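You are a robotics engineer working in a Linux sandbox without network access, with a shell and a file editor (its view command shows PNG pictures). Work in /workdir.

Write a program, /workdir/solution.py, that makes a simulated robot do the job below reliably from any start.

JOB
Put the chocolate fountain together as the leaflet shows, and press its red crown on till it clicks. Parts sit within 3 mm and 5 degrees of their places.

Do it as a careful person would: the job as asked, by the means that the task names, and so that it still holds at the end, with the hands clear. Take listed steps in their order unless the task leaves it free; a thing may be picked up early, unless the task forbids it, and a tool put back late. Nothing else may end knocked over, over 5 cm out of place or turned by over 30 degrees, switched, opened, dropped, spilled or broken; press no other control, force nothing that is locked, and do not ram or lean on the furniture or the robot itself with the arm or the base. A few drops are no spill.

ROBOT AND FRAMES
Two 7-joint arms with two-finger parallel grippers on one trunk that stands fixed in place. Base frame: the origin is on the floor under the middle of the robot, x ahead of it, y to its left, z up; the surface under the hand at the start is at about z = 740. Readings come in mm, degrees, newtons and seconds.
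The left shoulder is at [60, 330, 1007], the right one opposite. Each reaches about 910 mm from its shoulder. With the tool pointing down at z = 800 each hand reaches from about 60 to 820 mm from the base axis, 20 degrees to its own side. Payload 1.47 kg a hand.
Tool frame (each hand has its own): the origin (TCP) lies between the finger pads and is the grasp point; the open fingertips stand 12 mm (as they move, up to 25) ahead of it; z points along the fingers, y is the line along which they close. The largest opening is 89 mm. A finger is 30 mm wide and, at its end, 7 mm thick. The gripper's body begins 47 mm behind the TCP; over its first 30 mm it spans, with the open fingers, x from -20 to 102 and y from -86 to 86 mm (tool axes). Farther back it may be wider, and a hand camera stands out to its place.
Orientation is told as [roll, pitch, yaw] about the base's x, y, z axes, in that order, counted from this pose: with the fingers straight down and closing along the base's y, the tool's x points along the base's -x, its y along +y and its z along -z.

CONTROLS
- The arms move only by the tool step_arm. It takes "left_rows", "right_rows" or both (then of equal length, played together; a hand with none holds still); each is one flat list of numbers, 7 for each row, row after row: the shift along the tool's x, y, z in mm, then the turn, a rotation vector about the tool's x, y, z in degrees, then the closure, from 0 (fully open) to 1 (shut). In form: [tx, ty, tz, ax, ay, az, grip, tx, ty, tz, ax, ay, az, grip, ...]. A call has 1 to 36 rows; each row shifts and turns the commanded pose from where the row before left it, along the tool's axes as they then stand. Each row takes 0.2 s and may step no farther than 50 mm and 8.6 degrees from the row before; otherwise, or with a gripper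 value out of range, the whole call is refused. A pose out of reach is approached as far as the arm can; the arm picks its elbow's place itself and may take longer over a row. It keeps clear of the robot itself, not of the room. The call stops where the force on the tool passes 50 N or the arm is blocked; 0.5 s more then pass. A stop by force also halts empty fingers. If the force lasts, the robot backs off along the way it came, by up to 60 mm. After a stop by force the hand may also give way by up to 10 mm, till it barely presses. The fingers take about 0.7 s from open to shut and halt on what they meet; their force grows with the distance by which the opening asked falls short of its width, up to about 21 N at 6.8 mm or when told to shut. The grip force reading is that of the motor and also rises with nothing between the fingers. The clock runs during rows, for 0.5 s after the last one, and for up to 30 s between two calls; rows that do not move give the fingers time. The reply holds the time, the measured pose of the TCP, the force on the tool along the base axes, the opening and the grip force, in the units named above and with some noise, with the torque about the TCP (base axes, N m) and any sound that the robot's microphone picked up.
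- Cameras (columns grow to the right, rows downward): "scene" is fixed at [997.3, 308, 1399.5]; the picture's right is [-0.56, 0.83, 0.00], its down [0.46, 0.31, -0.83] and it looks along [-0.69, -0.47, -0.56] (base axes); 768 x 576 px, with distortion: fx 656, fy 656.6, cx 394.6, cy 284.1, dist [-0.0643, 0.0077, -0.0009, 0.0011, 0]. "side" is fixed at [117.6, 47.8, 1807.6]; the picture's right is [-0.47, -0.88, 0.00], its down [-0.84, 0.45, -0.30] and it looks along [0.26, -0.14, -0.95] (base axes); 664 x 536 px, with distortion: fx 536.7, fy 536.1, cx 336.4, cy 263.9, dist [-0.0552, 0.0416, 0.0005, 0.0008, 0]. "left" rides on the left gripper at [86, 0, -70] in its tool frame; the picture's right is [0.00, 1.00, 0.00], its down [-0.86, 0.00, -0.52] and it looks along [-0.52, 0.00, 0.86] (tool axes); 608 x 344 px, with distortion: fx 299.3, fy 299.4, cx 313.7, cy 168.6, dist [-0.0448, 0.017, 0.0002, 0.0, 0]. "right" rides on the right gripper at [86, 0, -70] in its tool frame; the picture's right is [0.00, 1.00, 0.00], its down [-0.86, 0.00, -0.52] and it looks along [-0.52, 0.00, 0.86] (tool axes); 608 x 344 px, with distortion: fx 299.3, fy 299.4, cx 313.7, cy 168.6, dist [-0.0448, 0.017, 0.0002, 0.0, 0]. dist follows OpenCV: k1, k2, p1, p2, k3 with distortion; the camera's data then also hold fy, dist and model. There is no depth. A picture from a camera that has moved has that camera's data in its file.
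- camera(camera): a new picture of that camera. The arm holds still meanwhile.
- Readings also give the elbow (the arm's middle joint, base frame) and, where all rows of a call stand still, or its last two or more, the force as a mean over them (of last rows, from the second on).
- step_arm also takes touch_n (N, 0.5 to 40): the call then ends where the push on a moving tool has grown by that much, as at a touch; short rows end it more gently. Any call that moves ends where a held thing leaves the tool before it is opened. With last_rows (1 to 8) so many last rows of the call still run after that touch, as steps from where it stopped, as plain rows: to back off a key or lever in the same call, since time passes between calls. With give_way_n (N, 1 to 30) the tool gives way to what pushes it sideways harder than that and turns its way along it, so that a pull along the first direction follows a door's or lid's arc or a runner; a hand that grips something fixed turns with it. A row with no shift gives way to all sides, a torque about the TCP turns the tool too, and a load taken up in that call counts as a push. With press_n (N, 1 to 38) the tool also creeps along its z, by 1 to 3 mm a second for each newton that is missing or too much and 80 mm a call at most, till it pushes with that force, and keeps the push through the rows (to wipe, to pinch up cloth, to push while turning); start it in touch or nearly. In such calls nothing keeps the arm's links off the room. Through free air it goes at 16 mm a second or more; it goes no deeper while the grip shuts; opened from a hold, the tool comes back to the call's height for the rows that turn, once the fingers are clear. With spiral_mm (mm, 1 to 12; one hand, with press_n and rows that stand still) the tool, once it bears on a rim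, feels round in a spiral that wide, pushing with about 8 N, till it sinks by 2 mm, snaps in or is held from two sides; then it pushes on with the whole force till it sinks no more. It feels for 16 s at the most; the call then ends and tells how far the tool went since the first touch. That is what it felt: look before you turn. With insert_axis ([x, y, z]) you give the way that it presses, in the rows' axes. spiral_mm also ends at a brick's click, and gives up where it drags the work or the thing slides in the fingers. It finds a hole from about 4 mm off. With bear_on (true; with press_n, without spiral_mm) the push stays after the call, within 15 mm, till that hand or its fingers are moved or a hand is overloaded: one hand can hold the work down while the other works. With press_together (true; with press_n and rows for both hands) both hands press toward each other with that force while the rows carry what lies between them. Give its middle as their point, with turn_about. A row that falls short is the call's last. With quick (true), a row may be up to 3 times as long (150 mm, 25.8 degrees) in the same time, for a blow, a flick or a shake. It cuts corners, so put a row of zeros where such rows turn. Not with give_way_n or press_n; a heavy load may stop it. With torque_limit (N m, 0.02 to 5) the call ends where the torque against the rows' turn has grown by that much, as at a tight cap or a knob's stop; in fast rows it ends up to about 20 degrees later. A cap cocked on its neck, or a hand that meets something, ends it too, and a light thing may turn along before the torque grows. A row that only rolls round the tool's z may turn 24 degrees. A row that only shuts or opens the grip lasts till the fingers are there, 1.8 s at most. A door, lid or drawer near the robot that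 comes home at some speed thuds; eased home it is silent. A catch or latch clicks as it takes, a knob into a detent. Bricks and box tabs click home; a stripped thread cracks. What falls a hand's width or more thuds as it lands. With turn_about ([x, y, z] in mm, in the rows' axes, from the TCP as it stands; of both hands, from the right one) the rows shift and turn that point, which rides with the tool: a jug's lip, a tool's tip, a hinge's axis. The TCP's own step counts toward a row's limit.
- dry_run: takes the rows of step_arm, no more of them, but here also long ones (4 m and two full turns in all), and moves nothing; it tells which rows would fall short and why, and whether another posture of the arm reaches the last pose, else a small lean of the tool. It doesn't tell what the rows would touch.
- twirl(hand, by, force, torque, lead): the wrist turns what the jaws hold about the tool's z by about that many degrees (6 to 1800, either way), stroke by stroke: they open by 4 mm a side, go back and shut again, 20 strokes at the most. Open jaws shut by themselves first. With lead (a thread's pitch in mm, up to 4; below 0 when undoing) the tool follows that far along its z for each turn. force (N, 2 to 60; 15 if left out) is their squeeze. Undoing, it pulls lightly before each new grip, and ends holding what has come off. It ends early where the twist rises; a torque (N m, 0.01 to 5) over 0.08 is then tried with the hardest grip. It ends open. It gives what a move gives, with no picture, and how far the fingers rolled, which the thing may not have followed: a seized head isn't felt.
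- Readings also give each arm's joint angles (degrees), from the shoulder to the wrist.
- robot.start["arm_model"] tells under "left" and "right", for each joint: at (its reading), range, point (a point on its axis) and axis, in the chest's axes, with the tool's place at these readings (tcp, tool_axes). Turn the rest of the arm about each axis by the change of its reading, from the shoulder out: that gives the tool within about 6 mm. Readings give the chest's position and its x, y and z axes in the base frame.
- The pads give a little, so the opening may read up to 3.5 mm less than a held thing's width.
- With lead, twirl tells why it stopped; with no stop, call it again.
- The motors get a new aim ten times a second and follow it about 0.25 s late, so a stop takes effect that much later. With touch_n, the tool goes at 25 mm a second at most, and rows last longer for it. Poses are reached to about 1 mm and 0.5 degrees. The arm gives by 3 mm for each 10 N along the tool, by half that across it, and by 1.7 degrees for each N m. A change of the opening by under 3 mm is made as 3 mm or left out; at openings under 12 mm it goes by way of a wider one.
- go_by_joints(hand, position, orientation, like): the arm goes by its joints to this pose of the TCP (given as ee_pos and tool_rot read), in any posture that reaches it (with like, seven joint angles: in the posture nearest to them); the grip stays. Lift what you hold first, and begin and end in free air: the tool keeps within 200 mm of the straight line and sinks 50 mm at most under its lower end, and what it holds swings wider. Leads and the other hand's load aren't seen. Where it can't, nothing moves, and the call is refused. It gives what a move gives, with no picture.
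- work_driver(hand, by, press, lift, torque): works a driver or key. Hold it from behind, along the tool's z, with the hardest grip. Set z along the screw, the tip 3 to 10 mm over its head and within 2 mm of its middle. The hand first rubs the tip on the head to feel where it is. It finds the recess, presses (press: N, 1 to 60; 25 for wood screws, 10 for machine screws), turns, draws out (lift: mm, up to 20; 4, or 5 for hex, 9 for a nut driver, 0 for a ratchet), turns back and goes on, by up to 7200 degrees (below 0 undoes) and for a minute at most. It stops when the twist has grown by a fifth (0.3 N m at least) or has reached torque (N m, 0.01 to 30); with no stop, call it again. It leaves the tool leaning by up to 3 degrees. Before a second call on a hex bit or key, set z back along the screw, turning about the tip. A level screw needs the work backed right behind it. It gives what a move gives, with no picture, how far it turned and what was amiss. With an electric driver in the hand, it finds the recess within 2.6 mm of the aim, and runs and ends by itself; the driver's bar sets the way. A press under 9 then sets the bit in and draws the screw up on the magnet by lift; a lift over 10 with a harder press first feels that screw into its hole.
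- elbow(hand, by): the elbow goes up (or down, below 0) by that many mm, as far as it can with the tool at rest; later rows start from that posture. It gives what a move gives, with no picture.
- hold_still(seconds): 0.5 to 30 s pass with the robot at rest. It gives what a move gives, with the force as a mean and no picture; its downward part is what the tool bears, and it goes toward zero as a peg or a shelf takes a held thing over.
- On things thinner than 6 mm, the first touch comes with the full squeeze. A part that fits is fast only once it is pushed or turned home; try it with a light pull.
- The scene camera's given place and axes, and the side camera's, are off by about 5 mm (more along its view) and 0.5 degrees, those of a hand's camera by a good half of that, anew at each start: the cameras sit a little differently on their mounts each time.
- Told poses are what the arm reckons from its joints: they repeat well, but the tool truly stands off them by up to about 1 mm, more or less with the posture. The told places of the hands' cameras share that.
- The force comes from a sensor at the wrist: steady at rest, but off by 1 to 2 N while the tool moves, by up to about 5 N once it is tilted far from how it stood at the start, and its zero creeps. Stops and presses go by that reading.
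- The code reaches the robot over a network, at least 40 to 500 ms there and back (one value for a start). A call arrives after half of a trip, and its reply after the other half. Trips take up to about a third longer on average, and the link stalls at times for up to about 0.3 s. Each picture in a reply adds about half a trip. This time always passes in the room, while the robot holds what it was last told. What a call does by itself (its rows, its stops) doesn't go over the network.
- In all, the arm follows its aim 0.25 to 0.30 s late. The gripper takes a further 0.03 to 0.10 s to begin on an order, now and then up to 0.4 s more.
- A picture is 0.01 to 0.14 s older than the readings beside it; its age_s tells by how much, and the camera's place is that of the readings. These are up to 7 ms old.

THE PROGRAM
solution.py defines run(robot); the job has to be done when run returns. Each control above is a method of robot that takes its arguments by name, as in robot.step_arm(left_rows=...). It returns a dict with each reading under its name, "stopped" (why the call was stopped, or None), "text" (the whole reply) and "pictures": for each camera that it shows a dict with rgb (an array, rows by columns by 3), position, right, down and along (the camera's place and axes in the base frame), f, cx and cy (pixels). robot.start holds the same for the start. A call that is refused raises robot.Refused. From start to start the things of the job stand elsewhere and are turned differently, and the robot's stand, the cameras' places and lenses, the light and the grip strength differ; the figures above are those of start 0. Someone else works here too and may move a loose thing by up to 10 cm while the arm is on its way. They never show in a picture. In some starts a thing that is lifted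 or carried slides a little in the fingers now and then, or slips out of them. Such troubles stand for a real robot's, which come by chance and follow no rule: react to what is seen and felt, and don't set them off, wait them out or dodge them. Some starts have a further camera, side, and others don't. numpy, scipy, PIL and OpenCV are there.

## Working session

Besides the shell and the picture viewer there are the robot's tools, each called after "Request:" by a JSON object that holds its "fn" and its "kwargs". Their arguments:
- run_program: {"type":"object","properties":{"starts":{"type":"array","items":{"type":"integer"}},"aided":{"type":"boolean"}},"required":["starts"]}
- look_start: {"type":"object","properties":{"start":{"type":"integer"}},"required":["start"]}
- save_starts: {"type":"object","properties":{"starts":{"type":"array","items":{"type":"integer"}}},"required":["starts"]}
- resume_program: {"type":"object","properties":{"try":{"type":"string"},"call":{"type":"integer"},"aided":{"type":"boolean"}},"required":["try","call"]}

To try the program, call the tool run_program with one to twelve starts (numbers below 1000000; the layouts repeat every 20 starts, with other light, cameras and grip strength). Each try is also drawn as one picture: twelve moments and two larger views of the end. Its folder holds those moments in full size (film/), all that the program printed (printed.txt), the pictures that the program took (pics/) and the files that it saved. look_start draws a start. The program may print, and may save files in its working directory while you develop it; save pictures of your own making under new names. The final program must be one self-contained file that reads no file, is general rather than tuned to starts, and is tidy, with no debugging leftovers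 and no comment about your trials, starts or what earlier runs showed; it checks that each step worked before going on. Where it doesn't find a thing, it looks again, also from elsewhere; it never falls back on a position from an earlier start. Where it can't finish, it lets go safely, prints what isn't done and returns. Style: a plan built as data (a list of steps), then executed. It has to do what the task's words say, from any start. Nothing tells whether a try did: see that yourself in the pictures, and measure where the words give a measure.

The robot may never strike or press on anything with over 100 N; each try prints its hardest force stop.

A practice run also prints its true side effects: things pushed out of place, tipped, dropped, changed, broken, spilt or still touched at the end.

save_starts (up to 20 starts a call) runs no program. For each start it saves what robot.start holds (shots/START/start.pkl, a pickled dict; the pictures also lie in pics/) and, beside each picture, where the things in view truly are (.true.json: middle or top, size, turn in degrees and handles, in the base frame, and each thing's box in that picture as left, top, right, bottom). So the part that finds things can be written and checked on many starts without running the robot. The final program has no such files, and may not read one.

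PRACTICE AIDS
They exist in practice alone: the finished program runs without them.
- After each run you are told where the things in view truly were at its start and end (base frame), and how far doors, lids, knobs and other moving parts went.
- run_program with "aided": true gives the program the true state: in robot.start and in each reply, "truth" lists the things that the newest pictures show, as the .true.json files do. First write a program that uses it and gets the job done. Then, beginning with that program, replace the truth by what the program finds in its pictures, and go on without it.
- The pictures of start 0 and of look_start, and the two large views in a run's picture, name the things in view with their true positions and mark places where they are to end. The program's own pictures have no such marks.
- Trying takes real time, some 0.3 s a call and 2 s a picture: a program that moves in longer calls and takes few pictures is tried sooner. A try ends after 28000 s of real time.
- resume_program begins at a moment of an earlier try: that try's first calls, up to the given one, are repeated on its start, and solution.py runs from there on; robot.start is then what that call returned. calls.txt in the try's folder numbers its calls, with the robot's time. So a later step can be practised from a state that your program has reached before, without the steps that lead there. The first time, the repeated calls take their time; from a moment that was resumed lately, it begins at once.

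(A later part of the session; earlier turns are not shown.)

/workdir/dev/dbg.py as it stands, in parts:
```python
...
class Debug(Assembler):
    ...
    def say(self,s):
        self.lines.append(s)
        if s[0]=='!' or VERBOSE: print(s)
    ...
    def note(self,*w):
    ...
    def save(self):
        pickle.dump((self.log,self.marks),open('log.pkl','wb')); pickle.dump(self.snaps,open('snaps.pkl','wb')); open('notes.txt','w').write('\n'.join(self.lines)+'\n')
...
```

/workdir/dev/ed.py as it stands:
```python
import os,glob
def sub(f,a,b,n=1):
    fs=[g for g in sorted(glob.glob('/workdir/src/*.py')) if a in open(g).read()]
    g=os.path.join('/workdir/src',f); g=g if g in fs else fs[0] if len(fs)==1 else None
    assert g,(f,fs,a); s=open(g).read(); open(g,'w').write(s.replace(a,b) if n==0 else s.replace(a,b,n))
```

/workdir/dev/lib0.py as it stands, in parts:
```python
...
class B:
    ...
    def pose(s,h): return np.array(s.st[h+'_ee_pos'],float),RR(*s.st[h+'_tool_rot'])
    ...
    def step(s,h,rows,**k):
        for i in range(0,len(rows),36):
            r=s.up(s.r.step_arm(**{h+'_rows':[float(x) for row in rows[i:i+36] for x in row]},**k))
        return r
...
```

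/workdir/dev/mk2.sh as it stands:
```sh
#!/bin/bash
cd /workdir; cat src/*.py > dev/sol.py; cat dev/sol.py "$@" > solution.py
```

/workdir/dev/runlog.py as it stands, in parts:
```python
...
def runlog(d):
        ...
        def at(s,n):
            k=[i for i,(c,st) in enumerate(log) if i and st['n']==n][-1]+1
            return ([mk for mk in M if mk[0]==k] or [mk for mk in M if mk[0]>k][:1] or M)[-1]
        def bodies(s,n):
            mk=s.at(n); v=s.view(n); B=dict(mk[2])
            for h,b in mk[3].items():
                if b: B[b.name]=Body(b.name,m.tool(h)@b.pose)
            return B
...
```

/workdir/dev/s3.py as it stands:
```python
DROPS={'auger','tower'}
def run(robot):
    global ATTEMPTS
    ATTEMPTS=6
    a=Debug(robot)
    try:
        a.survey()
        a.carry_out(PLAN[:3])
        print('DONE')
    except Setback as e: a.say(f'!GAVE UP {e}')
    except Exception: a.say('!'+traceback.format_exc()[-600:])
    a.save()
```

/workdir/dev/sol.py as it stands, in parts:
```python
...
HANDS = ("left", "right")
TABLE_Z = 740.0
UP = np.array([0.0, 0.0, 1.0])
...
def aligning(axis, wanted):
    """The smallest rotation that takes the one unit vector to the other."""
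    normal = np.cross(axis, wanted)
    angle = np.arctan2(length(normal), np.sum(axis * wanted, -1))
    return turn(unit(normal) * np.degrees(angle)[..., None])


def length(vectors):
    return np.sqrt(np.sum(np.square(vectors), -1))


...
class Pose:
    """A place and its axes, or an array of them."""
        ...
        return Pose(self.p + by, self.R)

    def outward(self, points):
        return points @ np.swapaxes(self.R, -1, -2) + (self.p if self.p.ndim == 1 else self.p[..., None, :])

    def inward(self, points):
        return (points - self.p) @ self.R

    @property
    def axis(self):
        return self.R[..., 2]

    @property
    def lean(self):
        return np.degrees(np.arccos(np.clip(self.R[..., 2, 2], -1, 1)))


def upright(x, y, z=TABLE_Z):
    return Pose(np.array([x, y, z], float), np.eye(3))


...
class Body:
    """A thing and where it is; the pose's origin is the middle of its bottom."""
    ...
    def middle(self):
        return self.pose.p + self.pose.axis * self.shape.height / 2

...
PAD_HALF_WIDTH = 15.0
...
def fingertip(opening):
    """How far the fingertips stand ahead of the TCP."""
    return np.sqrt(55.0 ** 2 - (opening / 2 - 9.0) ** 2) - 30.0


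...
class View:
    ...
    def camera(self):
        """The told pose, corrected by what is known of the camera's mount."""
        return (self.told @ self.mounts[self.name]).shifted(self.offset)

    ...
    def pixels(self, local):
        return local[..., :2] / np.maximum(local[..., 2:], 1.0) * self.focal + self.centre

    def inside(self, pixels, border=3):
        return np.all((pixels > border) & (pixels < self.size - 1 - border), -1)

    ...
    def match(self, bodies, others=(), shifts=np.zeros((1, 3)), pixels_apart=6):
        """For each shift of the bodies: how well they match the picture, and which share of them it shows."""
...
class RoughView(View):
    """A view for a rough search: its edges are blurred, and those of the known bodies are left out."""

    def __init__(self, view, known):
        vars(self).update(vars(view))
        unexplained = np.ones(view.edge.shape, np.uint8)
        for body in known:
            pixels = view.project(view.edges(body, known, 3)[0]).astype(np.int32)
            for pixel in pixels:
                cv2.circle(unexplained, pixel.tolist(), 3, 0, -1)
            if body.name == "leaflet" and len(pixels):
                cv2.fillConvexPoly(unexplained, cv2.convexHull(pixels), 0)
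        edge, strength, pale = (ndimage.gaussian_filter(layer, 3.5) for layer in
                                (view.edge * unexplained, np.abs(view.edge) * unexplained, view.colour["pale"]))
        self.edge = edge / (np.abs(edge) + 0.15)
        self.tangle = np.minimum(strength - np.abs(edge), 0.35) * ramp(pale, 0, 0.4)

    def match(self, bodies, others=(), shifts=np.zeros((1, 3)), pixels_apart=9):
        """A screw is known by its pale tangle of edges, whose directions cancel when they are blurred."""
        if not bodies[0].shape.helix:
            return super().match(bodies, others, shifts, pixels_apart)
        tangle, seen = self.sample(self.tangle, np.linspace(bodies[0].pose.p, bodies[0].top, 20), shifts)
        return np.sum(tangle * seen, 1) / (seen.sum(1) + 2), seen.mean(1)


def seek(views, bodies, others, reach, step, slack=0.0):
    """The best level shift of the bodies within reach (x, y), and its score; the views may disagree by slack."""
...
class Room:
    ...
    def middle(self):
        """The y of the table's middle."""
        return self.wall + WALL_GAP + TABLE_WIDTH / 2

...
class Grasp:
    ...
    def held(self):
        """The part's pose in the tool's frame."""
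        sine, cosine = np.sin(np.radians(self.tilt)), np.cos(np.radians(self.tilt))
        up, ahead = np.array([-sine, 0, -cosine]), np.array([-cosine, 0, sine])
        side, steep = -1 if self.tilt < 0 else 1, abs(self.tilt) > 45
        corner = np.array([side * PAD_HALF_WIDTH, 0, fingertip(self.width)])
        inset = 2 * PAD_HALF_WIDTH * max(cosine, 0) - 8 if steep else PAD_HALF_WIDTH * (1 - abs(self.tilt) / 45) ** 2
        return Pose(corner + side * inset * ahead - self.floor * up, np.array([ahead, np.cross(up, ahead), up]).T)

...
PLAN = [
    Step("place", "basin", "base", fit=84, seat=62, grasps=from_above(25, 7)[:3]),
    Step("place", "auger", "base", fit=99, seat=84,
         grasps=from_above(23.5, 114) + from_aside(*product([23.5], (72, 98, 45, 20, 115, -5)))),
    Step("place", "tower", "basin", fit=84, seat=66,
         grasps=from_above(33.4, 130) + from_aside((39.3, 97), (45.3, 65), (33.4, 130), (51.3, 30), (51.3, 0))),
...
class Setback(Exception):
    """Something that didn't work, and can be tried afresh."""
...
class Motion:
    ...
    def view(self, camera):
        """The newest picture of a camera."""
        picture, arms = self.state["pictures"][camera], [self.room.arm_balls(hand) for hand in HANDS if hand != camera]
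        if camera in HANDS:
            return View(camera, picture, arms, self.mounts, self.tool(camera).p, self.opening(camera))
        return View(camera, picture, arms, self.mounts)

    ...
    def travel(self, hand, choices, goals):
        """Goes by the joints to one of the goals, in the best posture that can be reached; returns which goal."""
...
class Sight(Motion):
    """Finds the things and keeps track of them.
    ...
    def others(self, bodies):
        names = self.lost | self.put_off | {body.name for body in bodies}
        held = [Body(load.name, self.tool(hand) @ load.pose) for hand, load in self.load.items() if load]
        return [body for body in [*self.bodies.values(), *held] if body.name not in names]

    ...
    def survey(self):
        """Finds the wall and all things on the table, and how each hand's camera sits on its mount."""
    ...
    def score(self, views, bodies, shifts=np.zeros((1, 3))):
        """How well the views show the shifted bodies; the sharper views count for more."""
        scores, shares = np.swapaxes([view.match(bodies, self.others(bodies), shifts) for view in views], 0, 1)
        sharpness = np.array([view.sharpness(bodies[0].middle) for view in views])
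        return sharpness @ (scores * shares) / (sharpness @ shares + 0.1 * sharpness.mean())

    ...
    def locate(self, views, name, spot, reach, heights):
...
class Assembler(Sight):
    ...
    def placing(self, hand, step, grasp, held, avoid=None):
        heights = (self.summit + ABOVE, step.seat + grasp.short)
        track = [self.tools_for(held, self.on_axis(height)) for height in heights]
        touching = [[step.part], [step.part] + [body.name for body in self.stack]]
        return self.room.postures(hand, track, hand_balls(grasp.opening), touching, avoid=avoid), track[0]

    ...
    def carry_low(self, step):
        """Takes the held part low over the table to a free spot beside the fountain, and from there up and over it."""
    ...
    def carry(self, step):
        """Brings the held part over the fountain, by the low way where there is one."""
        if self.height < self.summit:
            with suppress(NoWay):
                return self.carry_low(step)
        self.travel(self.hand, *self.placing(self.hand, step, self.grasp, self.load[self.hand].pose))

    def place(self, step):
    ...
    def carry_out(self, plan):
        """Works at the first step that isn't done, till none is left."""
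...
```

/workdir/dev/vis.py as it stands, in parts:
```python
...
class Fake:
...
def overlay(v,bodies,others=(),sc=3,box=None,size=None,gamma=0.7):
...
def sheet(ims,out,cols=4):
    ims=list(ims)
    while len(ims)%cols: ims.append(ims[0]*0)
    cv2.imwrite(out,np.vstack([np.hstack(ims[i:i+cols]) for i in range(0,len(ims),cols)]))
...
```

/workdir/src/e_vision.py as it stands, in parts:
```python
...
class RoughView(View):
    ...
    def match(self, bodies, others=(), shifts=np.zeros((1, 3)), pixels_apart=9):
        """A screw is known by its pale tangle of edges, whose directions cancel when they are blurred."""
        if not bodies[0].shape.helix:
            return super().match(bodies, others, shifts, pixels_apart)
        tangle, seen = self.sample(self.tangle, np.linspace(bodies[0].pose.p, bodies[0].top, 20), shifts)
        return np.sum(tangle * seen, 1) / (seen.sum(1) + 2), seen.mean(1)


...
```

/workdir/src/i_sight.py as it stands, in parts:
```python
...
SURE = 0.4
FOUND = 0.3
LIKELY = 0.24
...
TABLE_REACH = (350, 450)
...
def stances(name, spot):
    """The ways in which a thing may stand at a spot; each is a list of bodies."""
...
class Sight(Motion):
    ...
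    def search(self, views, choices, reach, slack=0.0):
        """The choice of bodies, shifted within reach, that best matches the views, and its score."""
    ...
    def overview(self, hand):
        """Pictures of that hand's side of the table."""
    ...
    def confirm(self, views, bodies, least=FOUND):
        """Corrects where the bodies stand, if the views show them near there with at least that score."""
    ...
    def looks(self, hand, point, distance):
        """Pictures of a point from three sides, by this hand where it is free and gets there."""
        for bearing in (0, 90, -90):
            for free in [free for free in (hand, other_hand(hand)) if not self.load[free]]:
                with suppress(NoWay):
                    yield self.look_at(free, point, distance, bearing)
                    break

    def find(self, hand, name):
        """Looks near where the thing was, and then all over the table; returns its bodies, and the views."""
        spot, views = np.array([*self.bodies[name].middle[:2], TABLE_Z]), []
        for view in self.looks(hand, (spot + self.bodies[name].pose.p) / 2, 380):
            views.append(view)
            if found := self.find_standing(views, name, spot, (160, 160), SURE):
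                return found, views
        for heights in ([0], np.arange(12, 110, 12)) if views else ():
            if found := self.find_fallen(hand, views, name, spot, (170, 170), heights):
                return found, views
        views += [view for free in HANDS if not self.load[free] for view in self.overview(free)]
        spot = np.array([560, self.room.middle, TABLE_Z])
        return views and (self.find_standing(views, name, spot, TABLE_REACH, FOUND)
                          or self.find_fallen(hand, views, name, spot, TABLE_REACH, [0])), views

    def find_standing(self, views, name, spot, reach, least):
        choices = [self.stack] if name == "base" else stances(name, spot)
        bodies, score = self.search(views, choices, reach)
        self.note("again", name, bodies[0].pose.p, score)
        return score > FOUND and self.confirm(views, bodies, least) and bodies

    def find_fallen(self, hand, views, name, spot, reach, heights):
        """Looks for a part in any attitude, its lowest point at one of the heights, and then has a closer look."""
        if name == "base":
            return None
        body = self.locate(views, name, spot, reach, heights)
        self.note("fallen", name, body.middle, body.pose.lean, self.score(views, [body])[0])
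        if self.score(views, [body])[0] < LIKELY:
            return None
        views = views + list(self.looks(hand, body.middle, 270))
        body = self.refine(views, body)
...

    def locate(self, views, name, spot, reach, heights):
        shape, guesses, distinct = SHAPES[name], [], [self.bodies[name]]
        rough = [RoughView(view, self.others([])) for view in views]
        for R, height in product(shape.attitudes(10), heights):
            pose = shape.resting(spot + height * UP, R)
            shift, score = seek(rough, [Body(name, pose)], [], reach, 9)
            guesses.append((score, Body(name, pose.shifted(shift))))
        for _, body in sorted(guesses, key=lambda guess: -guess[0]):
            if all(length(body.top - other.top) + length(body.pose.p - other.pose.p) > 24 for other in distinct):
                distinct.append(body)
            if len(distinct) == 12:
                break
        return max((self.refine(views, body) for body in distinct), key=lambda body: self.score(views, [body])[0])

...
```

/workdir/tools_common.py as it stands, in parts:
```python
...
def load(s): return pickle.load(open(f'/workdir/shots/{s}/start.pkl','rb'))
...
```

View /workdir/dev/o.png

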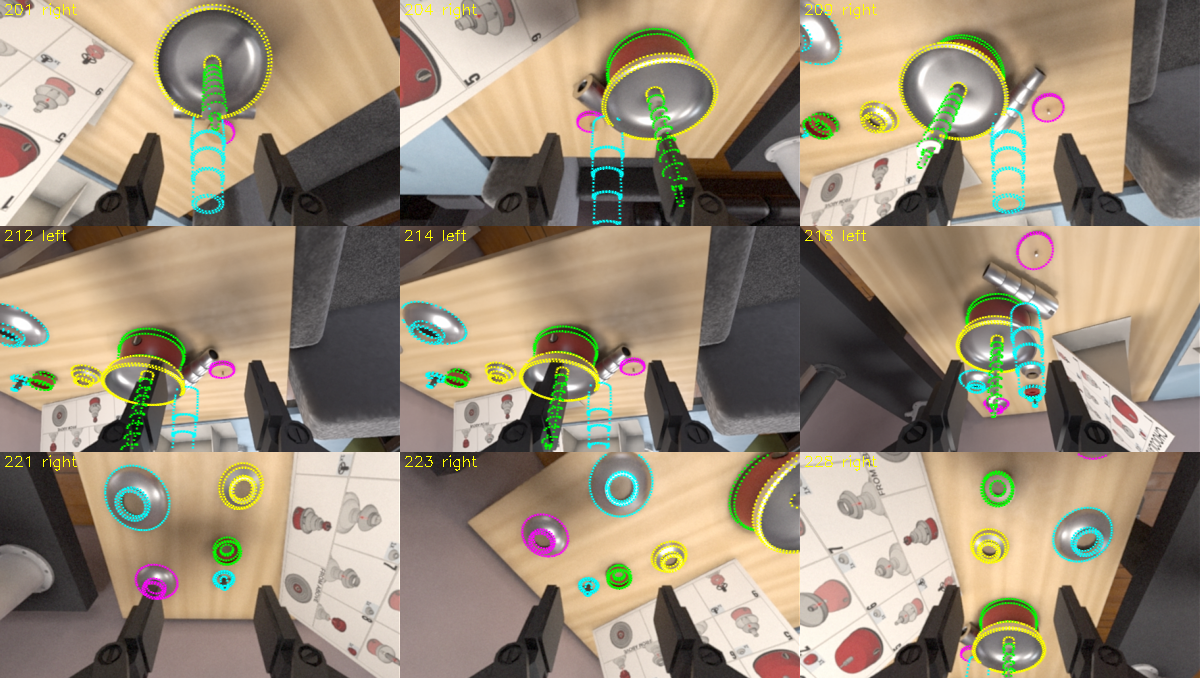

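```bash
cd /workdir/dev; cat loc2.py cases.py; cat > /tmp/e.py <<'E'
import sys; sys.path.insert(0,'/workdir/dev')
from ed import sub
sub('g_plan.py','''    @property
    def held(self):''','''    @property
    def aside(self):
        return abs(self.tilt) > 45

    @property
    def held(self):''')
sub('g_plan.py','''        side, steep = -1 if self.tilt < 0 else 1, abs(self.tilt) > 45
        corner = np.array([side * PAD_HALF_WIDTH, 0, fingertip(self.width)])
        inset = 2 * PAD_HALF_WIDTH * max(cosine, 0) - 8 if steep else PAD_HALF_WIDTH * (1 - abs(self.tilt) / 45) ** 2
''','''        side = -1 if self.tilt < 0 else 1
        corner = np.array([side * PAD_HALF_WIDTH, 0, fingertip(self.width)])
        inset = 2 * PAD_HALF_WIDTH * max(cosine, 0) - 8 if self.aside else PAD_HALF_WIDTH * (1 - self.tilt / 45) ** 2
''')
sub('j_work.py','''[step.part] + [body.name for body in self.stack]]
        return''','''[step.part] + [body.name for body in self.stack if not grasp.aside]]
        return''')
sub('j_work.py','''        if self.height < self.summit:
            with suppress(NoWay):
                return self.carry_low(step)
        self.travel(self.hand, *self.placing(self.hand, step, self.grasp, self.load[self.hand].pose))
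''','''        ways, goals = self.placing(self.hand, step, self.grasp, self.load[self.hand].pose)
        if not ways:
            raise Setback(f"the {step.part} has to be gripped afresh")
        if self.height < self.summit:
            with suppress(NoWay):
                return self.carry_low(step)
        self.travel(self.hand, ways, goals)
''')
sub('e_vision.py','''    """A view for a rough search: its edges are blurred, and those of the known bodies are left out."""''','''    """A view for a rough search: its edges are blurred, and the known bodies and what they hide are left out."""''')
sub('e_vision.py','''        unexplained = np.ones(view.edge.shape, np.uint8)
''','''        unexplained, depths = np.ones(view.edge.shape, np.uint8), view.covered.copy()
''')
sub('e_vision.py','''                cv2.fillConvexPoly(unexplained, cv2.convexHull(pixels), 0)
''','''                cv2.fillConvexPoly(unexplained, cv2.convexHull(pixels), 0)
            elif body.name != "leaflet":
                local = view.camera.inward(body.pose.outward(body.shape.surface))
                local = local[view.inside(view.pixels(local)) & (local[:, 2] > 0)]
                np.minimum.at(depths, tuple(view.pixels(local).astype(int).T[::-1]), local[:, 2] + 10)
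        self.covered = ndimage.minimum_filter(depths, 4)
''')
E
cp sol.py sol_old.py; python /tmp/e.py; cd ..;  bash dev/mk2.sh dev/dbg.py dev/inj.py dev/s3.py; cd dev
cat > t16.py <<'E'
# replay of every first search for a fallen part in the given runs
from runlog import *
import re
for d in sorted(sum([glob.glob(f'/workdir/runs/{p}*') for p in sys.argv[1:]],[])):
    run=d.split('/')[-1]; lines=open(d+'/notes.txt').read().splitlines(); R=None; seen=set()
    for k,l in enumerate(lines):
        m=re.match(r'!(\d+) \d+s fallen ([a-z ]+) \[(.*?)\] \S+ \S+ err \[(.*?)\]',l)
        if not m or ' again ' not in lines[k-1]: continue
        n,name=int(m[1]),m[2]; t=np.array(m[3].split(),float)-np.array(m[4].split(),float)
        ns=[int(x.split()[0]) for x in lines[max(k-3,0):k] if ' again ' in x]
        if len(ns)<3 or t[2]<740: continue
        R=R or runlog(run); a=Sight(Fake(R.raw[0][1])); V=[R.view(i) for i in ns]; B=R.bodies(ns[0]); a.bodies.update(B); a.lost={name}; t0=time.time()
        b=a.locate(V,name,np.r_[B[name].middle[:2],740.],(170,170),[0])
        print(run,n,name,'was',np.round(length(np.array(m[4].split(),float))),'now',np.round(length(b.middle-t)),a.score(V,[b]),round(time.time()-t0),'s',flush=True)
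E
(python t16.py 034 035 > /tmp/a.txt &  python t16.py 036 037 > /tmp/b.txt; wait); cat /tmp/a.txt /tmp/b.txt
```

```text
from cases import *
import sys
ims=[]; ok=0; heights=eval(sys.argv[2]) if sys.argv[2:] else [0]; absent=len(sys.argv)>3
for c in cases():
    t=c['truth'][c['name']]
    if not re.search(sys.argv[1],f"{c['run']} {c['name']} {t['tilt']}$"): continue
    R=c['R']; a=Sight(Fake(R.raw[0][1])); a.bodies.update(c['bodies']); name=c['name']; a.bodies[name]=Body(name,upright(*c['spot'][:2],810)); a.lost={name}
    views=[R.view(n) for n in c['ns'][:3]]; t0=time.time()
    if absent:
        a.bodies[name]=a.locate(views,name,c['spot'],(170,170),[0])
        far=[n for n in LOOSE_PARTS[1:] if n in a.bodies and length(a.bodies[n].middle-c['spot'])>330]; name=far[hash(c['run']+name)%len(far)]; a.bodies.pop(name); t0=time.time()
    b=a.locate(views,name,c['spot'],(170,170),heights); s=a.score(views,[b])[0]
    good=length(b.middle-t['centre'])<4 and abs(b.pose.lean-t['tilt'])<5; ok+=good
    print(f"{c['run']} {name:12s} {t['tilt']:3d} {s:.2f} err {length(b.middle-t['centre']):.1f} lean {b.pose.lean:.0f} {'OK' if good else '--'} t {time.time()-t0:.0f}",flush=True)
    ims.append(overlay(views[0],[b],a.others([]),size=220))
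print(ok); sheet(ims,'/workdir/dev/o.png',6)
from runlog import *
def cases(pattern='032'):
    out=[]
    for d in sorted(glob.glob(f'/workdir/runs/{pattern}_*')):
        R=runlog(d.split('/')[-1])
        for name,spot,first,last,truth,bodies in pickle.load(open(d+'/cases.pkl','rb')):
            ns=[n for n,c in R.ns if first<n<=last]
            if ns and truth[name]['centre'][2]>700: out.append(dict(run=d[-2:],R=R,name=name,spot=spot,ns=ns,truth=truth,bodies={k:Body(k,Pose(*p)) for k,p in bodies.items()}))
    return out
if __name__=='__main__':
    ims=[]
    for c in cases():
        t=c['truth'][c['name']]
        print(c['run'],c['name'],c['ns'],t['centre'],t['tilt'],{k:v for k,v in t.items() if k not in('name','centre','tilt','box','held')} if len(ims)<2 else '')
        v=c['R'].view(c['ns'][0]); u=v.project(np.array(t['centre'])); h=110*v.sharpness(np.array(t['centre']))
        im=overlay(v,[],box=(u[0]-h,u[1]-h,u[0]+h,u[1]+h),size=220); cv2.putText(im,f"{c['run']} {c['name']} {t['tilt']}",(3,14),0,0.45,(0,255,255)); ims.append(im)
    sheet(ims,'/workdir/dev/o.png',6)
034_start66 108 auger was 3.0 now 2.0 [0.38] 13 s
034_start66 176 auger was 96.0 now 12.0 [0.37] 13 s
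034_start69 116 auger was 1.0 now 1.0 [0.4] 13 s
035_start70 118 auger was 5.0 now 1.0 [0.44] 13 s
035_start70 162 auger was 2.0 now 2.0 [0.35] 13 s
035_start71 106 auger was 3.0 now 0.0 [0.45] 13 s
035_start72 106 auger was 1.0 now 1.0 [0.44] 13 s
035_start73 106 auger was 458.0 now 277.0 [0.11] 12 s
035_start73 147 auger was 401.0 now 289.0 [0.13] 12 s
035_start73 187 auger was 449.0 now 299.0 [0.07] 12 s
035_start74 115 auger was 6.0 now 5.0 [0.36] 12 s
035_start74 187 auger was 2.0 now 2.0 [0.38] 12 s
036_start75 109 auger was 1.0 now 1.0 [0.36] 13 s
036_start76 123 auger was 2.0 now 2.0 [0.44] 13 s
036_start77 107 auger was 1.0 now 1.0 [0.51] 13 s
036_start78 105 auger was 0.0 now 0.0 [0.36] 13 s
036_start78 158 auger was 1.0 now 1.0 [0.37] 13 s
036_start78 245 tower was 1.0 now 1.0 [0.46] 23 s
036_start78 316 tower was 1.0 now 1.0 [0.39] 23 s
036_start78 384 tower was 1.0 now 1.0 [0.38] 24 s
037_start75 113 auger was 2.0 now 2.0 [0.43] 12 s
037_start75 209 tower was 1.0 now 1.0 [0.43] 24 s
037_start76 111 auger was 1.0 now 1.0 [0.42] 13 s
037_start76 209 tower was 104.0 now 101.0 [0.28] 23 s
037_start76 248 tower was 109.0 now 109.0 [0.33] 23 s
037_start77 111 auger was 3.0 now 3.0 [0.44] 12 s
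037_start77 223 tower was 1.0 now 1.0 [0.5] 23 s
037_start78 122 auger was 1.0 now 1.0 [0.45] 12 s
```

```bash
cd /workdir/dev; cat > t17.py <<'E'
from runlog import *
R=runlog('037_start76'); name='tower'; a=Sight(Fake(R.raw[0][1])); V=[R.view(i) for i in (201,204,209)]; B=R.bodies(201); a.bodies.update(B); a.lost={name}
t=R.bodies(312)['tower']; print(t.middle,t.pose.axis,a.score(V,[t]),[v.match([t],a.others([t])) for v in V])
rough=[RoughView(v,a.others([])) for v in V]; print([v.match([t]) for v in rough], seek(rough,[t],[],(9,9),9))
ref=a.refine
def refine(views,b):
    s0=seek(rough,[b],[],(1,1),9)[1]; r=ref(views,b); print(b.middle,b.pose.axis,round(s0,2),'->',r.middle,a.score(views,[r]),[v.match([r],a.others([r]))[1][0].round(2).item() for v in V]); return r
a.refine=refine
a.locate(V,name,np.r_[B[name].middle[:2],740.],(170,170),[0])
sheet([overlay(v,[t],a.others([t]),size=350) for v in V],'o.png',3)
E
python t17.py
```

```text
[565.59 154.97 764.99] [-0.65  0.76  0.  ] [0.32] [(array([0.27]), array([0.48])), (array([0.48]), array([0.5])), (array([0.29]), array([0.81]))]
[(array([0.13]), array([0.45])), (array([0.3]), array([0.45])), (array([0.09]), array([0.8]))] (array([0., 0., 0.]), np.float64(0.13670492577025614))
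[569.76 139.3  899.08] [0.   0.01 1.  ] -0.01 -> [570.59 146.86 909.6 ] [0.03] [0.97, 0.77, 0.99]
[506.76  76.3  776.38] [ 0.8  -0.55 -0.26] 0.19 -> [500.57  80.74 782.61] [0.28] [0.09, 0.21, 0.31]
[506.76  67.3  770.58] [ 0.85 -0.49 -0.18] 0.19 -> [504.39  73.64 771.21] [0.2] [0.0, 0.21, 0.18]
[488.76  94.3  772.46] [-0.6   0.77 -0.2 ] 0.08 -> [492.93  95.47 775.9 ] [0.23] [0.04, 0.02, 0.37]
[488.76  94.3  778.7 ] [ 0.93 -0.32  0.17] 0.14 -> [494.5   93.86 785.09] [0.16] [0.19, 0.24, 0.34]
[506.76  76.3  779.4 ] [-0.86  0.48  0.18] 0.19 -> [500.58  80.86 782.41] [0.25] [0.08, 0.21, 0.33]
[488.76  94.3  773.62] [-0.83  0.52 -0.22] 0.11 -> [503.53  87.18 785.14] [0.22] [0.07, 0.4, 0.26]
[479.76  94.3  768.26] [0.01 1.   0.03] 0.15 -> [495.8   67.43 765.12] [0.06] [0.07, 0.22, 0.22]
[488.76  85.3  773.79] [0.98 0.15 0.1 ] 0.07 -> [498.7   99.58 790.9 ] [0.09] [0.2, 0.32, 0.39]
[488.76  94.3  769.15] [-0.98  0.13 -0.16] 0.05 -> [494.18  90.22 766.66] [0.09] [0.0, 0.15, 0.11]
[488.76  85.3  771.38] [-0.92  0.33 -0.19] 0.09 -> [505.58  54.65 780.79] [0.07] [0.05, 0.27, 0.0]
[488.76 103.3  782.3 ] [ 0.87 -0.44  0.22] 0.14 -> [516.19  94.22 781.26] [0.17] [0.06, 0.41, 0.2]
```

View /workdir/dev/o.png

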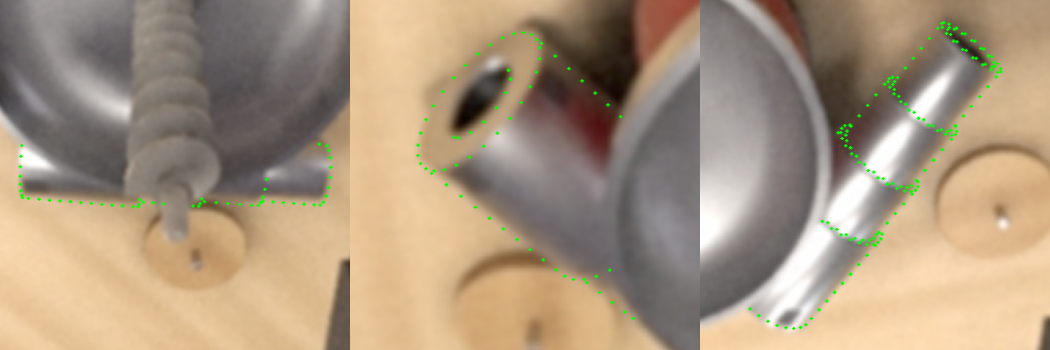

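```bash
cd /workdir/dev; python - <<'E'
from ed import sub
sub('e_vision.py','return super().match(bodies, others, shifts, pixels_apart)','return super().match(bodies, (), shifts, pixels_apart)')
sub('i_sight.py','seek(rough, [Body(name, pose)], [], reach, 9)','seek(rough, [Body(name, pose)], [] if height else self.stack[:1], reach, 9)')
E
cd ..;  bash dev/mk2.sh dev/dbg.py dev/inj.py dev/s3.py; cd dev; sed -i 's/a.lost={name}/a.lost={name}; a.stack.append(B["base"])/' t16.py t17.py; sed -i 's/a.lost={name}$/a.lost={name}; a.stack.append(a.bodies["base"])/' loc2.py; (python t16.py 037_start76 > /tmp/a.txt;  python loc2.py '^6[01]' >> /tmp/a.txt) & python loc2.py '^6[2-5]' > /tmp/b.txt; wait; cat /tmp/a.txt /tmp/b.txt
```

```text
037_start76 111 auger was 1.0 now 1.0 [0.42] 13 s
037_start76 209 tower was 104.0 now 3.0 [0.41] 24 s
037_start76 248 tower was 109.0 now 3.0 [0.44] 24 s
61 auger        107 0.42 err 1.4 lean 108 OK t 13
61 tower         90 0.58 err 1.0 lean 90 OK t 25
61 large tier    14 0.68 err 0.5 lean 14 OK t 11
61 crown        180 0.72 err 0.6 lean 180 OK t 11
4
62 auger         90 0.46 err 0.8 lean 90 OK t 13
62 tower          0 0.60 err 0.6 lean 0 OK t 24
62 large tier    16 0.74 err 0.2 lean 16 OK t 11
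62 crown         59 0.58 err 0.3 lean 60 OK t 10
63 auger          0 0.56 err 0.7 lean 0 OK t 12
63 tower          0 0.56 err 0.8 lean 0 OK t 25
63 basin         36 0.71 err 0.4 lean 36 OK t 23
63 crown          0 0.71 err 0.4 lean 0 OK t 10
64 auger          0 0.47 err 0.5 lean 0 OK t 13
64 tower          0 0.61 err 0.7 lean 0 OK t 25
64 large tier     3 0.39 err 1.5 lean 14 -- t 10
64 basin          0 0.74 err 0.9 lean 0 OK t 23
64 middle tier   45 0.66 err 1.2 lean 45 OK t 7
64 crown         59 0.44 err 1.0 lean 60 OK t 9
65 auger         90 0.46 err 1.6 lean 90 OK t 13
65 tower         90 0.60 err 1.5 lean 90 OK t 26
65 large tier     0 0.75 err 0.7 lean 1 OK t 11
65 basin         34 0.67 err 0.8 lean 35 OK t 24
65 middle tier   21 0.71 err 0.7 lean 21 OK t 7
18
```

```bash
cd /workdir; cat > dev/s4.py <<'E'
DROPS={'basin','large tier','middle tier','small tier','crown','guide'}
def run(robot):
    global ATTEMPTS
    ATTEMPTS=5
    a=Debug(robot)
    try:
        a.survey()
        a.carry_out(PLAN)
        print('DONE')
    except Setback as e: a.say(f'!GAVE UP {e}')
    except Exception: a.say('!'+traceback.format_exc()[-600:])
    a.save()
E
bash dev/mk2.sh dev/dbg.py dev/inj.py dev/s4.py; python -c "import solution"
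```

```text
(no output)
```

Request:
{"fn": "run_program", "kwargs": {"starts": [79,80,81,82], "aided": true}}

```text
start 79: the program ran to its end; ended at 854 s after 478 calls; force stops 0; side effects: none; picture: runs/038_start79/film.png
truly, at the start (base frame, mm): fountain base middle [435.0, 3.0, 789.0], turned -4.0 degrees; fountain basin middle [415.0, 210.0, 758.0], turned -165.0 degrees; fountain auger middle [659.0, 91.0, 827.0], turned -73.0 degrees; fountain tower middle [594.0, 1.0, 820.0], turned -29.0 degrees; large fountain tier middle [408.0, -165.0, 757.0], turned -91.0 degrees; middle fountain tier middle [464.0, -382.0, 755.0], turned -1.0 degrees; small fountain tier middle [609.0, -144.0, 754.0], turned 84.0 degrees; auger guide middle [550.0, -237.0, 756.0], turned 78.0 degrees; fountain crown middle [641.0, -305.0, 755.0], turned -71.0 degrees; drying peg middle [659.0, 91.0, 752.0], turned -73.0 degrees
truly, at the end (base frame, mm): fountain base middle [435.0, 3.0, 789.0], turned -4.0 degrees; fountain basin middle [434.0, 2.0, 821.0], turned 176.0 degrees; fountain auger middle [434.0, 3.0, 901.0], turned -81.0 degrees; fountain tower middle [434.0, 1.0, 886.0], turned -30.0 degrees; large fountain tier middle [435.0, 2.0, 865.0], turned -15.0 degrees; middle fountain tier middle [434.0, 2.0, 898.0], turned -15.0 degrees; small fountain tier middle [435.0, 2.0, 932.0], turned 66.0 degrees; auger guide middle [549.0, -239.0, 756.0], turned 73.0 degrees; fountain crown middle [556.0, -128.0, 755.0], turned 27.0 degrees; drying peg middle [659.0, 91.0, 752.0], turned -73.0 degrees; fountain leaflet middle [835.0, -227.0, 873.0], turned -103.0 degrees
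!66 INJECTED drop of basin
Trying again: injected.
!195 INJECTED drop of large tier
Trying again: injected.
!209 381s fallen large tier [550.7 -224.0 756.2] 0.26 0.72 err [0.71 -1.00 -0.81] tilt 0
!221 413s fallen large tier [550.8 -223.7 756.9] 0.12 0.73 err [0.81 -0.72 -0.12] tilt 0
!298 INJECTED drop of middle tier
Trying again: injected.
!311 565s fallen middle tier [623.8 -286.3 771.1] 20.1 0.68 err [0.76 -0.27 0.10] tilt 20
!324 595s fallen middle tier [623.7 -286.4 771.2] 20.2 0.70 err [0.66 -0.36 0.16] tilt 20
!377 INJECTED drop of small tier
Trying again: injected.
!433 INJECTED drop of crown
Trying again: injected.
Trying again: the crown isn't where it was.
Trying again: the crown isn't where it was.
Trying again: the crown isn't where it was.
Trying again: the crown isn't where it was.
!GAVE UP 5 attempts to place the crown have failed

start 80: the program ran to its end; ended at 982 s after 611 calls; force stops 0; side effects: none; picture: runs/038_start80/film.png
truly, at the start (base frame, mm): fountain base middle [365.0, -89.0, 789.0], turned -93.0 degrees; fountain basin middle [281.0, 154.0, 758.0], turned 74.0 degrees; fountain auger middle [594.0, 72.0, 827.0], turned -89.0 degrees; fountain tower middle [518.0, -37.0, 820.0], turned 116.0 degrees; large fountain tier middle [315.0, -249.0, 757.0], turned -88.0 degrees; middle fountain tier middle [256.0, -432.0, 755.0], turned 87.0 degrees; small fountain tier middle [492.0, -500.0, 754.0], turned -2.0 degrees; auger guide middle [455.0, -288.0, 756.0], turned -21.0 degrees; fountain crown middle [375.0, -384.0, 755.0], turned -86.0 degrees; drying peg middle [594.0, 72.0, 752.0], turned -89.0 degrees; fountain leaflet middle [701.0, -231.0, 873.0], turned -83.0 degrees
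truly, at the end (base frame, mm): fountain base middle [365.0, -89.0, 789.0], turned -93.0 degrees; fountain basin middle [366.0, -89.0, 821.0], turned 92.0 degrees; fountain auger middle [366.0, -90.0, 901.0], turned -102.0 degrees; fountain tower middle [366.0, -90.0, 886.0], turned 116.0 degrees; large fountain tier middle [366.0, -90.0, 865.0], turned -104.0 degrees; middle fountain tier middle [366.0, -90.0, 898.0], turned 91.0 degrees; small fountain tier middle [367.0, -90.0, 932.0], turned 15.0 degrees; auger guide middle [367.0, -90.0, 987.0], turned -36.0 degrees; fountain crown middle [366.0, -90.0, 969.0], turned -30.0 degrees; drying peg middle [594.0, 72.0, 752.0], turned -89.0 degrees; fountain leaflet middle [701.0, -231.0, 873.0], turned -83.0 degrees
!71 step_arm STOP stopped in row 7 (left hand): the held thing left the tool; the commanded pose is now the measured one
Trying again: the basin has left the fingers.
!95 INJECTED drop of basin
Trying again: injected.
!226 INJECTED drop of large tier
Trying again: injected.
!240 386s fallen large tier [418.3 -280.0 773.4] 17.1 0.72 err [0.33 -0.01 0.36] tilt 17
!252 415s fallen large tier [418.3 -279.9 773.6] 17.0 0.74 err [0.26 0.06 0.62] tilt 17
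!304 INJECTED drop of middle tier
Trying again: injected.
!318 523s fallen middle tier [394.2 -376.8 771.1] 18.5 0.71 err [0.24 -0.79 0.15] tilt 19
!330 550s fallen middle tier [394.3 -376.6 771.2] 18.5 0.72 err [0.26 -0.60 0.23] tilt 19
!385 INJECTED drop of small tier
Trying again: injected.
!401 657s fallen small tier [394.8 -342.8 770.2] 25.4 0.68 err [0.78 0.19 0.24] tilt 25
!413 681s fallen small tier [394.7 -342.8 770.3] 25.4 0.71 err [0.75 0.15 0.28] tilt 25
!464 INJECTED drop of crown
Trying again: injected.
Trying again: the crown isn't where it was.
!501 813s fallen crown [492.0 -272.2 763.0] 32.0 0.67 err [-0.04 -0.19 0.02] tilt 31
!513 841s fallen crown [492.0 -271.7 763.4] 30.8 0.71 err [-0.00 0.29 0.40] tilt 31
!576 INJECTED drop of guide
Trying again: injected.
DONE

start 81: the program ran to its end; ended at 561 s after 319 calls; force stops 0; side effects: none; picture: runs/038_start81/film.png
truly, at the start (base frame, mm): fountain base middle [513.0, -75.0, 789.0], turned 65.0 degrees; fountain basin middle [386.0, 216.0, 758.0], turned 176.0 degrees; fountain auger middle [538.0, 211.0, 827.0], turned -103.0 degrees; fountain tower middle [630.0, 110.0, 820.0], turned -27.0 degrees; large fountain tier middle [322.0, -204.0, 757.0], turned 106.0 degrees; middle fountain tier middle [376.0, -434.0, 755.0], turned 13.0 degrees; small fountain tier middle [467.0, -262.0, 754.0], turned 31.0 degrees; auger guide middle [566.0, -469.0, 756.0], turned 94.0 degrees; fountain crown middle [573.0, -351.0, 755.0], turned 11.0 degrees; drying peg middle [538.0, 211.0, 752.0], turned -103.0 degrees; fountain leaflet middle [747.0, -203.0, 873.0], turned -95.0 degrees
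truly, at the end (base frame, mm): fountain base middle [513.0, -75.0, 789.0], turned 65.0 degrees; fountain basin middle [514.0, -74.0, 821.0], turned 153.0 degrees; fountain auger middle [513.0, -75.0, 901.0], turned -111.0 degrees; fountain tower middle [514.0, -74.0, 886.0], turned -73.0 degrees; large fountain tier middle [513.0, -74.0, 865.0], turned 85.0 degrees; middle fountain tier middle [423.0, -305.0, 770.0], turned 25.0 degrees; small fountain tier middle [467.0, -262.0, 754.0], turned 31.0 degrees; auger guide middle [566.0, -469.0, 756.0], turned 94.0 degrees; fountain crown middle [573.0, -351.0, 755.0], turned 11.0 degrees; drying peg middle [538.0, 211.0, 752.0], turned -103.0 degrees; fountain leaflet middle [747.0, -203.0, 873.0], turned -95.0 degrees
!69 INJECTED drop of basin
Trying again: injected.
!191 INJECTED drop of large tier
Trying again: injected.
!204 356s fallen large tier [462.4 -268.0 763.7] 6.43 0.72 err [1.4 0.97 -0.29] tilt 6
!217 388s fallen large tier [462.4 -268.1 764.1] 6.48 0.72 err [1.4 0.89 0.10] tilt 6
!268 INJECTED drop of middle tier
Trying again: injected.
Trying again: the middle tier isn't where it was.
Trying again: the middle tier isn't where it was.
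Trying again: the middle tier isn't where it was.
Trying again: the middle tier isn't where it was.
!GAVE UP 5 attempts to place the middle tier have failed

start 82: the program ran to its end; ended at 600 s after 330 calls; force stops 0; side effects: none; picture: runs/038_start82/film.png
truly, at the start (base frame, mm): fountain base middle [432.0, -3.0, 789.0], turned 8.0 degrees; fountain basin middle [418.0, 217.0, 758.0], turned -94.0 degrees; fountain auger middle [634.0, 237.0, 827.0], turned -118.0 degrees; fountain tower middle [738.0, 177.0, 820.0], turned -46.0 degrees; large fountain tier middle [405.0, -175.0, 757.0], turned -90.0 degrees; middle fountain tier middle [379.0, -327.0, 755.0], turned -74.0 degrees; small fountain tier middle [633.0, -355.0, 754.0], turned -44.0 degrees; auger guide middle [533.0, -196.0, 756.0], turned -126.0 degrees; fountain crown middle [614.0, -221.0, 755.0], turned 98.0 degrees
truly, at the end (base frame, mm): fountain base middle [432.0, -3.0, 789.0], turned 8.0 degrees; fountain basin middle [432.0, -3.0, 821.0], turned -119.0 degrees; fountain auger middle [432.0, -3.0, 901.0], turned -131.0 degrees; fountain tower middle [432.0, -2.0, 886.0], turned -63.0 degrees; large fountain tier middle [531.0, -239.0, 772.0], turned -72.0 degrees; middle fountain tier middle [379.0, -327.0, 755.0], turned -74.0 degrees; small fountain tier middle [633.0, -355.0, 754.0], turned -44.0 degrees; auger guide middle [536.0, -217.0, 756.0], turned -137.0 degrees; fountain crown middle [615.0, -220.0, 755.0], turned 98.0 degrees; fountain leaflet middle [828.0, -148.0, 873.0], turned -85.0 degrees; drying peg middle [633.0, 237.0, 752.0], turned -118.0 degrees
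!67 INJECTED drop of basin
Trying again: injected.
Trying again: the large tier isn't where it was.
!218 INJECTED drop of large tier
Trying again: injected.
Trying again: the guide isn't where it was.
!249 412s fallen guide [531.0 -216.4 761.9] 129.0 0.35 err [-5.0 0.55 5.9] tilt 0
!262 440s fallen guide [532.1 -217.3 759.9] 124.9 0.35 err [-3.9 -0.30 3.9] tilt 0
!262 440s fallen guide [524.1 -298.3 886.0] 33.8 0.37 err [-11.9 -81.3 130.0] tilt 0
!274 488s fallen guide [524.5 -297.9 887.9] 37.1 0.24 err [-11.5 -80.9 131.9] tilt 0
!298 522s fallen guide [277.6 -420.4 782.5] 98.2 0.60 err [-258.4 -203.4 26.5] tilt 0
!309 568s fallen guide [281.8 -408.6 766.0] 94.2 0.26 err [-254.2 -191.6 10.0] tilt 0
Trying again: the large tier isn't where it was.
Trying again: the crown isn't where it was.
!GAVE UP 5 attempts to place the large tier have failed
```

```bash
cd /workdir; sed -n '/INJECTED drop of crown/,$p' runs/038_start79/notes.txt | cut -c1-150 | head -24; echo;  sed -n '/INJECTED drop of middle/,$p' runs/038_start81/notes.txt | cut -c1-150 | head -20; echo; sed -n '/INJECTED drop of large/,$p' runs/038_start82/notes.txt | cut -c1-150 | head -70
```

```text
!433 INJECTED drop of crown
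!433 RECOVER injected
434 782s slipped crown [546.3 -220.3 810.4]
438 788s again crown [549.8 -131.3 740.0] 0.44 err [-6.2 -3.3]
438 788s confirm crown [552.2 -130.3 740.0] 0.53 err [-3.8 -2.3]
438 788s check crown [552.2 -130.3 740.0] 0.47 396.8 err [-3.8 -2.3]
438 788s check guide [551.3 -236.7 740.0] 0.53 399.8 err [2.3 2.3]
438 788s choose crown right 0
441 792s confirm crown [553.6 -128.3 740.0] 0.46 err [-2.4 -0.29]
441 792s check crown [553.6 -128.3 740.0] 0.40 209.5 err [-2.4 -0.29]
441 792s check guide [551.3 -236.7 740.0] 0.54 234.7 err [2.3 2.3]
443 797s confirm crown [557.6 -128.3 740.0] 0.26 err [1.6 -0.30]
443 797s check guide [551.3 -236.7 740.0] 0.53 175.5 err [2.3 2.3]
!443 RECOVER the crown isn't where it was
448 805s again crown [550.3 -128.3 740.0] 0.48 err [-5.7 -0.29]
448 805s confirm crown [550.8 -128.1 740.0] 0.52 err [-5.2 -0.07]
448 805s check crown [550.8 -128.1 740.0] 0.45 364.5 err [-5.2 -0.07]
448 805s check guide [551.3 -236.7 740.0] 0.53 380.2 err [2.3 2.3]
448 805s choose crown right 0
451 809s confirm crown [552.2 -128.8 740.0] 0.43 err [-3.8 -0.81]
451 809s check crown [552.2 -128.8 740.0] 0.39 209.2 err [-3.8 -0.81]
451 809s check guide [551.3 -236.7 740.0] 0.53 240.7 err [2.3 2.3]
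453 813s confirm crown [557.6 -128.5 740.0] 0.28 err [1.6 -0.51]
453 813s check guide [551.3 -236.7 740.0] 0.52 183.0 err [2.3 2.3]

!268 INJECTED drop of middle tier
!268 RECOVER injected
269 482s slipped middle tier [428.1 -306.4 809.7]
274 490s again middle tier [431.6 -306.4 740.0] 0.35 err [9.6 -1.4]
274 490s confirm middle tier [429.1 -305.9 740.0] 0.40 err [7.1 -0.90]
279 498s again middle tier [424.4 -299.2 740.0] 0.38 err [2.4 5.8]
279 498s confirm middle tier [426.0 -298.5 740.0] 0.47 err [4.0 6.5]
279 498s check crown [573.2 -349.4 740.0] 0.53 498.1 err [0.17 1.6]
279 498s check middle tier [426.0 -298.5 740.0] 0.34 403.4 err [4.0 6.5]
279 498s check guide [566.6 -467.2 740.0] 0.47 528.5 err [0.63 1.8]
279 498s check small tier [467.4 -260.8 740.0] 0.33 423.5 err [0.43 1.2]
279 498s choose middle tier right 0
282 502s confirm middle tier [428.2 -302.4 740.0] 0.36 err [6.2 2.6]
282 502s check crown [573.2 -349.4 740.0] 0.61 290.4 err [0.17 1.6]
282 502s check middle tier [428.2 -302.4 740.0] 0.31 221.0 err [6.2 2.6]
282 502s check small tier [467.4 -260.8 740.0] 0.41 250.4 err [0.43 1.2]
284 507s confirm middle tier [431.0 -299.8 740.0] 0.29 err [9.0 5.2]
284 507s check crown [573.2 -349.4 740.0] 0.57 241.3 err [0.17 1.6]
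284 507s check small tier [467.4 -260.8 740.0] 0.34 193.8 err [0.43 1.2]
!284 RECOVER the middle tier isn't where it was

!218 INJECTED drop of large tier
!218 RECOVER injected
219 366s slipped large tier [533.4 -240.3 809.9]
225 MOVED guide [533.0, -196.0, 756.0] -> [536.0, -217.0, 756.0] tilt 0
225 376s again large tier [537.0 -243.9 740.0] 0.38 err [6.0 -4.9]
225 376s confirm large tier [535.9 -240.3 740.0] 0.51 err [4.9 -1.3]
225 376s check small tier [631.8 -354.8 740.0] 0.55 465.8 err [-1.2 0.17]
225 376s check middle tier [379.2 -325.8 740.0] 0.51 355.4 err [0.22 1.2]
225 376s check crown [613.6 -220.3 740.0] 0.46 439.7 err [-1.4 -0.32]
225 376s check large tier [535.9 -240.3 740.0] 0.45 393.7 err [4.9 -1.3]
225 376s choose large tier right 45
232 387s confirm large tier [537.9 -240.4 740.0] 0.22 err [6.9 -1.4]
232 387s check small tier [631.8 -354.8 740.0] 0.35 347.1 err [-1.2 0.17]
232 387s check guide [532.8 -196.0 740.0] 0.09 184.5 err [-3.2 21.0]
232 387s check crown [613.6 -220.3 740.0] 0.24 260.2 err [-1.4 -0.32]
!232 RECOVER the guide isn't where it was
240 400s again large tier [535.9 -237.0 740.0] 0.44 err [4.9 2.0]
240 400s confirm large tier [538.5 -237.2 740.0] 0.52 err [7.5 1.8]
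240 400s check small tier [631.8 -354.8 740.0] 0.50 444.6 err [-1.2 0.17]
240 400s check middle tier [379.2 -325.8 740.0] 0.45 328.4 err [0.22 1.2]
240 400s check crown [613.6 -220.3 740.0] 0.48 417.4 err [-1.4 -0.32]
240 400s check large tier [538.5 -237.2 740.0] 0.46 370.5 err [7.5 1.8]
242 402s again guide [559.3 -192.7 740.0] 0.08 err [23.3 24.3]
245 406s again guide [476.7 -215.8 740.0] 0.08 err [-59.3 1.2]
249 412s again guide [476.7 -215.8 740.0] 0.07 err [-59.3 1.2]
!249 412s fallen guide [531.0 -216.4 761.9] 129.0 0.35 err [-5.0 0.55 5.9] tilt 0
!262 440s fallen guide [532.1 -217.3 759.9] 124.9 0.35 err [-3.9 -0.30 3.9] tilt 0
!262 440s fallen guide [524.1 -298.3 886.0] 33.8 0.37 err [-11.9 -81.3 130.0] tilt 0
!274 488s fallen guide [524.5 -297.9 887.9] 37.1 0.24 err [-11.5 -80.9 131.9] tilt 0
298 522s again guide [770.4 -347.4 740.0] 0.17 err [234.4 -130.4]
!298 522s fallen guide [277.6 -420.4 782.5] 98.2 0.60 err [-258.4 -203.4 26.5] tilt 0
!309 568s fallen guide [281.8 -408.6 766.0] 94.2 0.26 err [-254.2 -191.6 10.0] tilt 0
309 568s choose large tier right 45
315 576s confirm large tier [539.4 -240.4 740.0] 0.28 err [8.4 -1.4]
315 576s check small tier [631.8 -354.8 740.0] 0.40 345.1 err [-1.2 0.17]
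315 576s check crown [613.6 -220.3 740.0] 0.22 262.3 err [-1.4 -0.32]
!315 RECOVER the large tier isn't where it was
323 589s again large tier [538.5 -240.5 740.0] 0.45 err [7.5 -1.5]
323 589s confirm large tier [538.7 -237.4 740.0] 0.52 err [7.7 1.6]
323 589s check small tier [631.8 -354.8 740.0] 0.49 443.6 err [-1.2 0.17]
323 589s check middle tier [379.2 -325.8 740.0] 0.46 329.3 err [0.22 1.2]
323 589s check crown [613.6 -220.3 740.0] 0.47 415.1 err [-1.4 -0.32]
323 589s check large tier [538.7 -237.4 740.0] 0.45 368.9 err [7.7 1.6]
323 589s choose large tier right 45
327 595s confirm large tier [539.2 -234.8 740.0] 0.38 err [8.2 4.2]
327 595s check small tier [631.8 -354.8 740.0] 0.59 272.5 err [-1.2 0.17]
327 595s check crown [613.6 -220.3 740.0] 0.08 276.0 err [-1.4 -0.32]
327 595s check large tier [539.2 -234.8 740.0] 0.33 208.1 err [8.2 4.2]
!327 RECOVER the crown isn't where it was
!GAVE UP 5 attempts to place the large tier have failed
```

```bash
cd /workdir/dev; python - <<'E'
from ed import sub
s=open('/workdir/src/i_sight.py').read(); a=s.index('    def find(self'); b=s.index('    def locate')
sub('i_sight.py',s[a:b],'''    def find(self, hand, name):
        """Looks near where the thing was, and then all over the table; returns its bodies, and the views."""
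        spot = np.array([*self.bodies[name].middle[:2], TABLE_Z])
        views = list(self.looks(hand, (spot + self.bodies[name].pose.p) / 2, 380))
        for heights in ([0], np.arange(12, 110, 12)) if views else ():
            if found := self.identify(hand, views, name, spot, (170, 170), heights, SURE):
                return found, views
        views += [view for free in HANDS if not self.load[free] for view in self.overview(free)]
        spot = np.array([560, self.room.middle, TABLE_Z])
        return views and self.identify(hand, views, name, spot, TABLE_REACH, [0], FOUND), views

    def identify(self, hand, views, name, spot, reach, heights, least):
        """The thing's bodies, if it stands within reach of the spot, or if a closer look shows it fallen there."""
        standing = self.search(views, [self.stack] if name == "base" else stances(name, spot), reach)[0]
        stands = self.confirm(views, standing, least)
        if name != "base":
            body = self.locate(views, name, spot, reach, heights)
            self.note("fallen", name, body.middle, body.pose.lean, self.score(views, [body])[0])
            rival = self.score(views, standing)[0] + 0.02 if stands else LIKELY
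            if self.score(views, [body])[0] > rival and not (stands and body.stands):
                views = views + list(self.looks(hand, body.middle, 270))
                body = self.refine(views, body)
                self.note("fallen", name, body.middle, body.pose.lean, self.score(views, [body])[0])
                if body.stands:
                    body.pose = Pose(upright(*body.middle[:2]).p, aligning(body.pose.axis, UP) @ body.pose.R)
                if self.score(views, [body])[0] > (FOUND if body.shape.height > 100 else SURE):
                    return [body]
        return stands and standing

''')
sub('i_sight.py','''    def locate(self, views, name, spot, reach, heights):
''','''    def locate(self, views, name, spot, reach, heights):
        """The part in the attitude and place that the views show best, its lowest point at one of the heights."""
''')
sub('d_parts.py','''    @property
    def top(self):''','''    @property
    def stands(self):
        return self.pose.lean < 3 and self.pose.p[2] < TABLE_Z + 3

    @property
    def top(self):''')
E
cd ..; bash dev/mk2.sh dev/dbg.py dev/inj.py dev/s4.py; python -c "import solution"; sed -n '/def looks/,/def find(/p' src/i_sight.py
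```

```text
    def looks(self, hand, point, distance):
        """Pictures of a point from three sides, by this hand where it is free and gets there."""
        for bearing in (0, 90, -90):
            for free in [free for free in (hand, other_hand(hand)) if not self.load[free]]:
                with suppress(NoWay):
                    yield self.look_at(free, point, distance, bearing)
                    break

    def find(self, hand, name):
```

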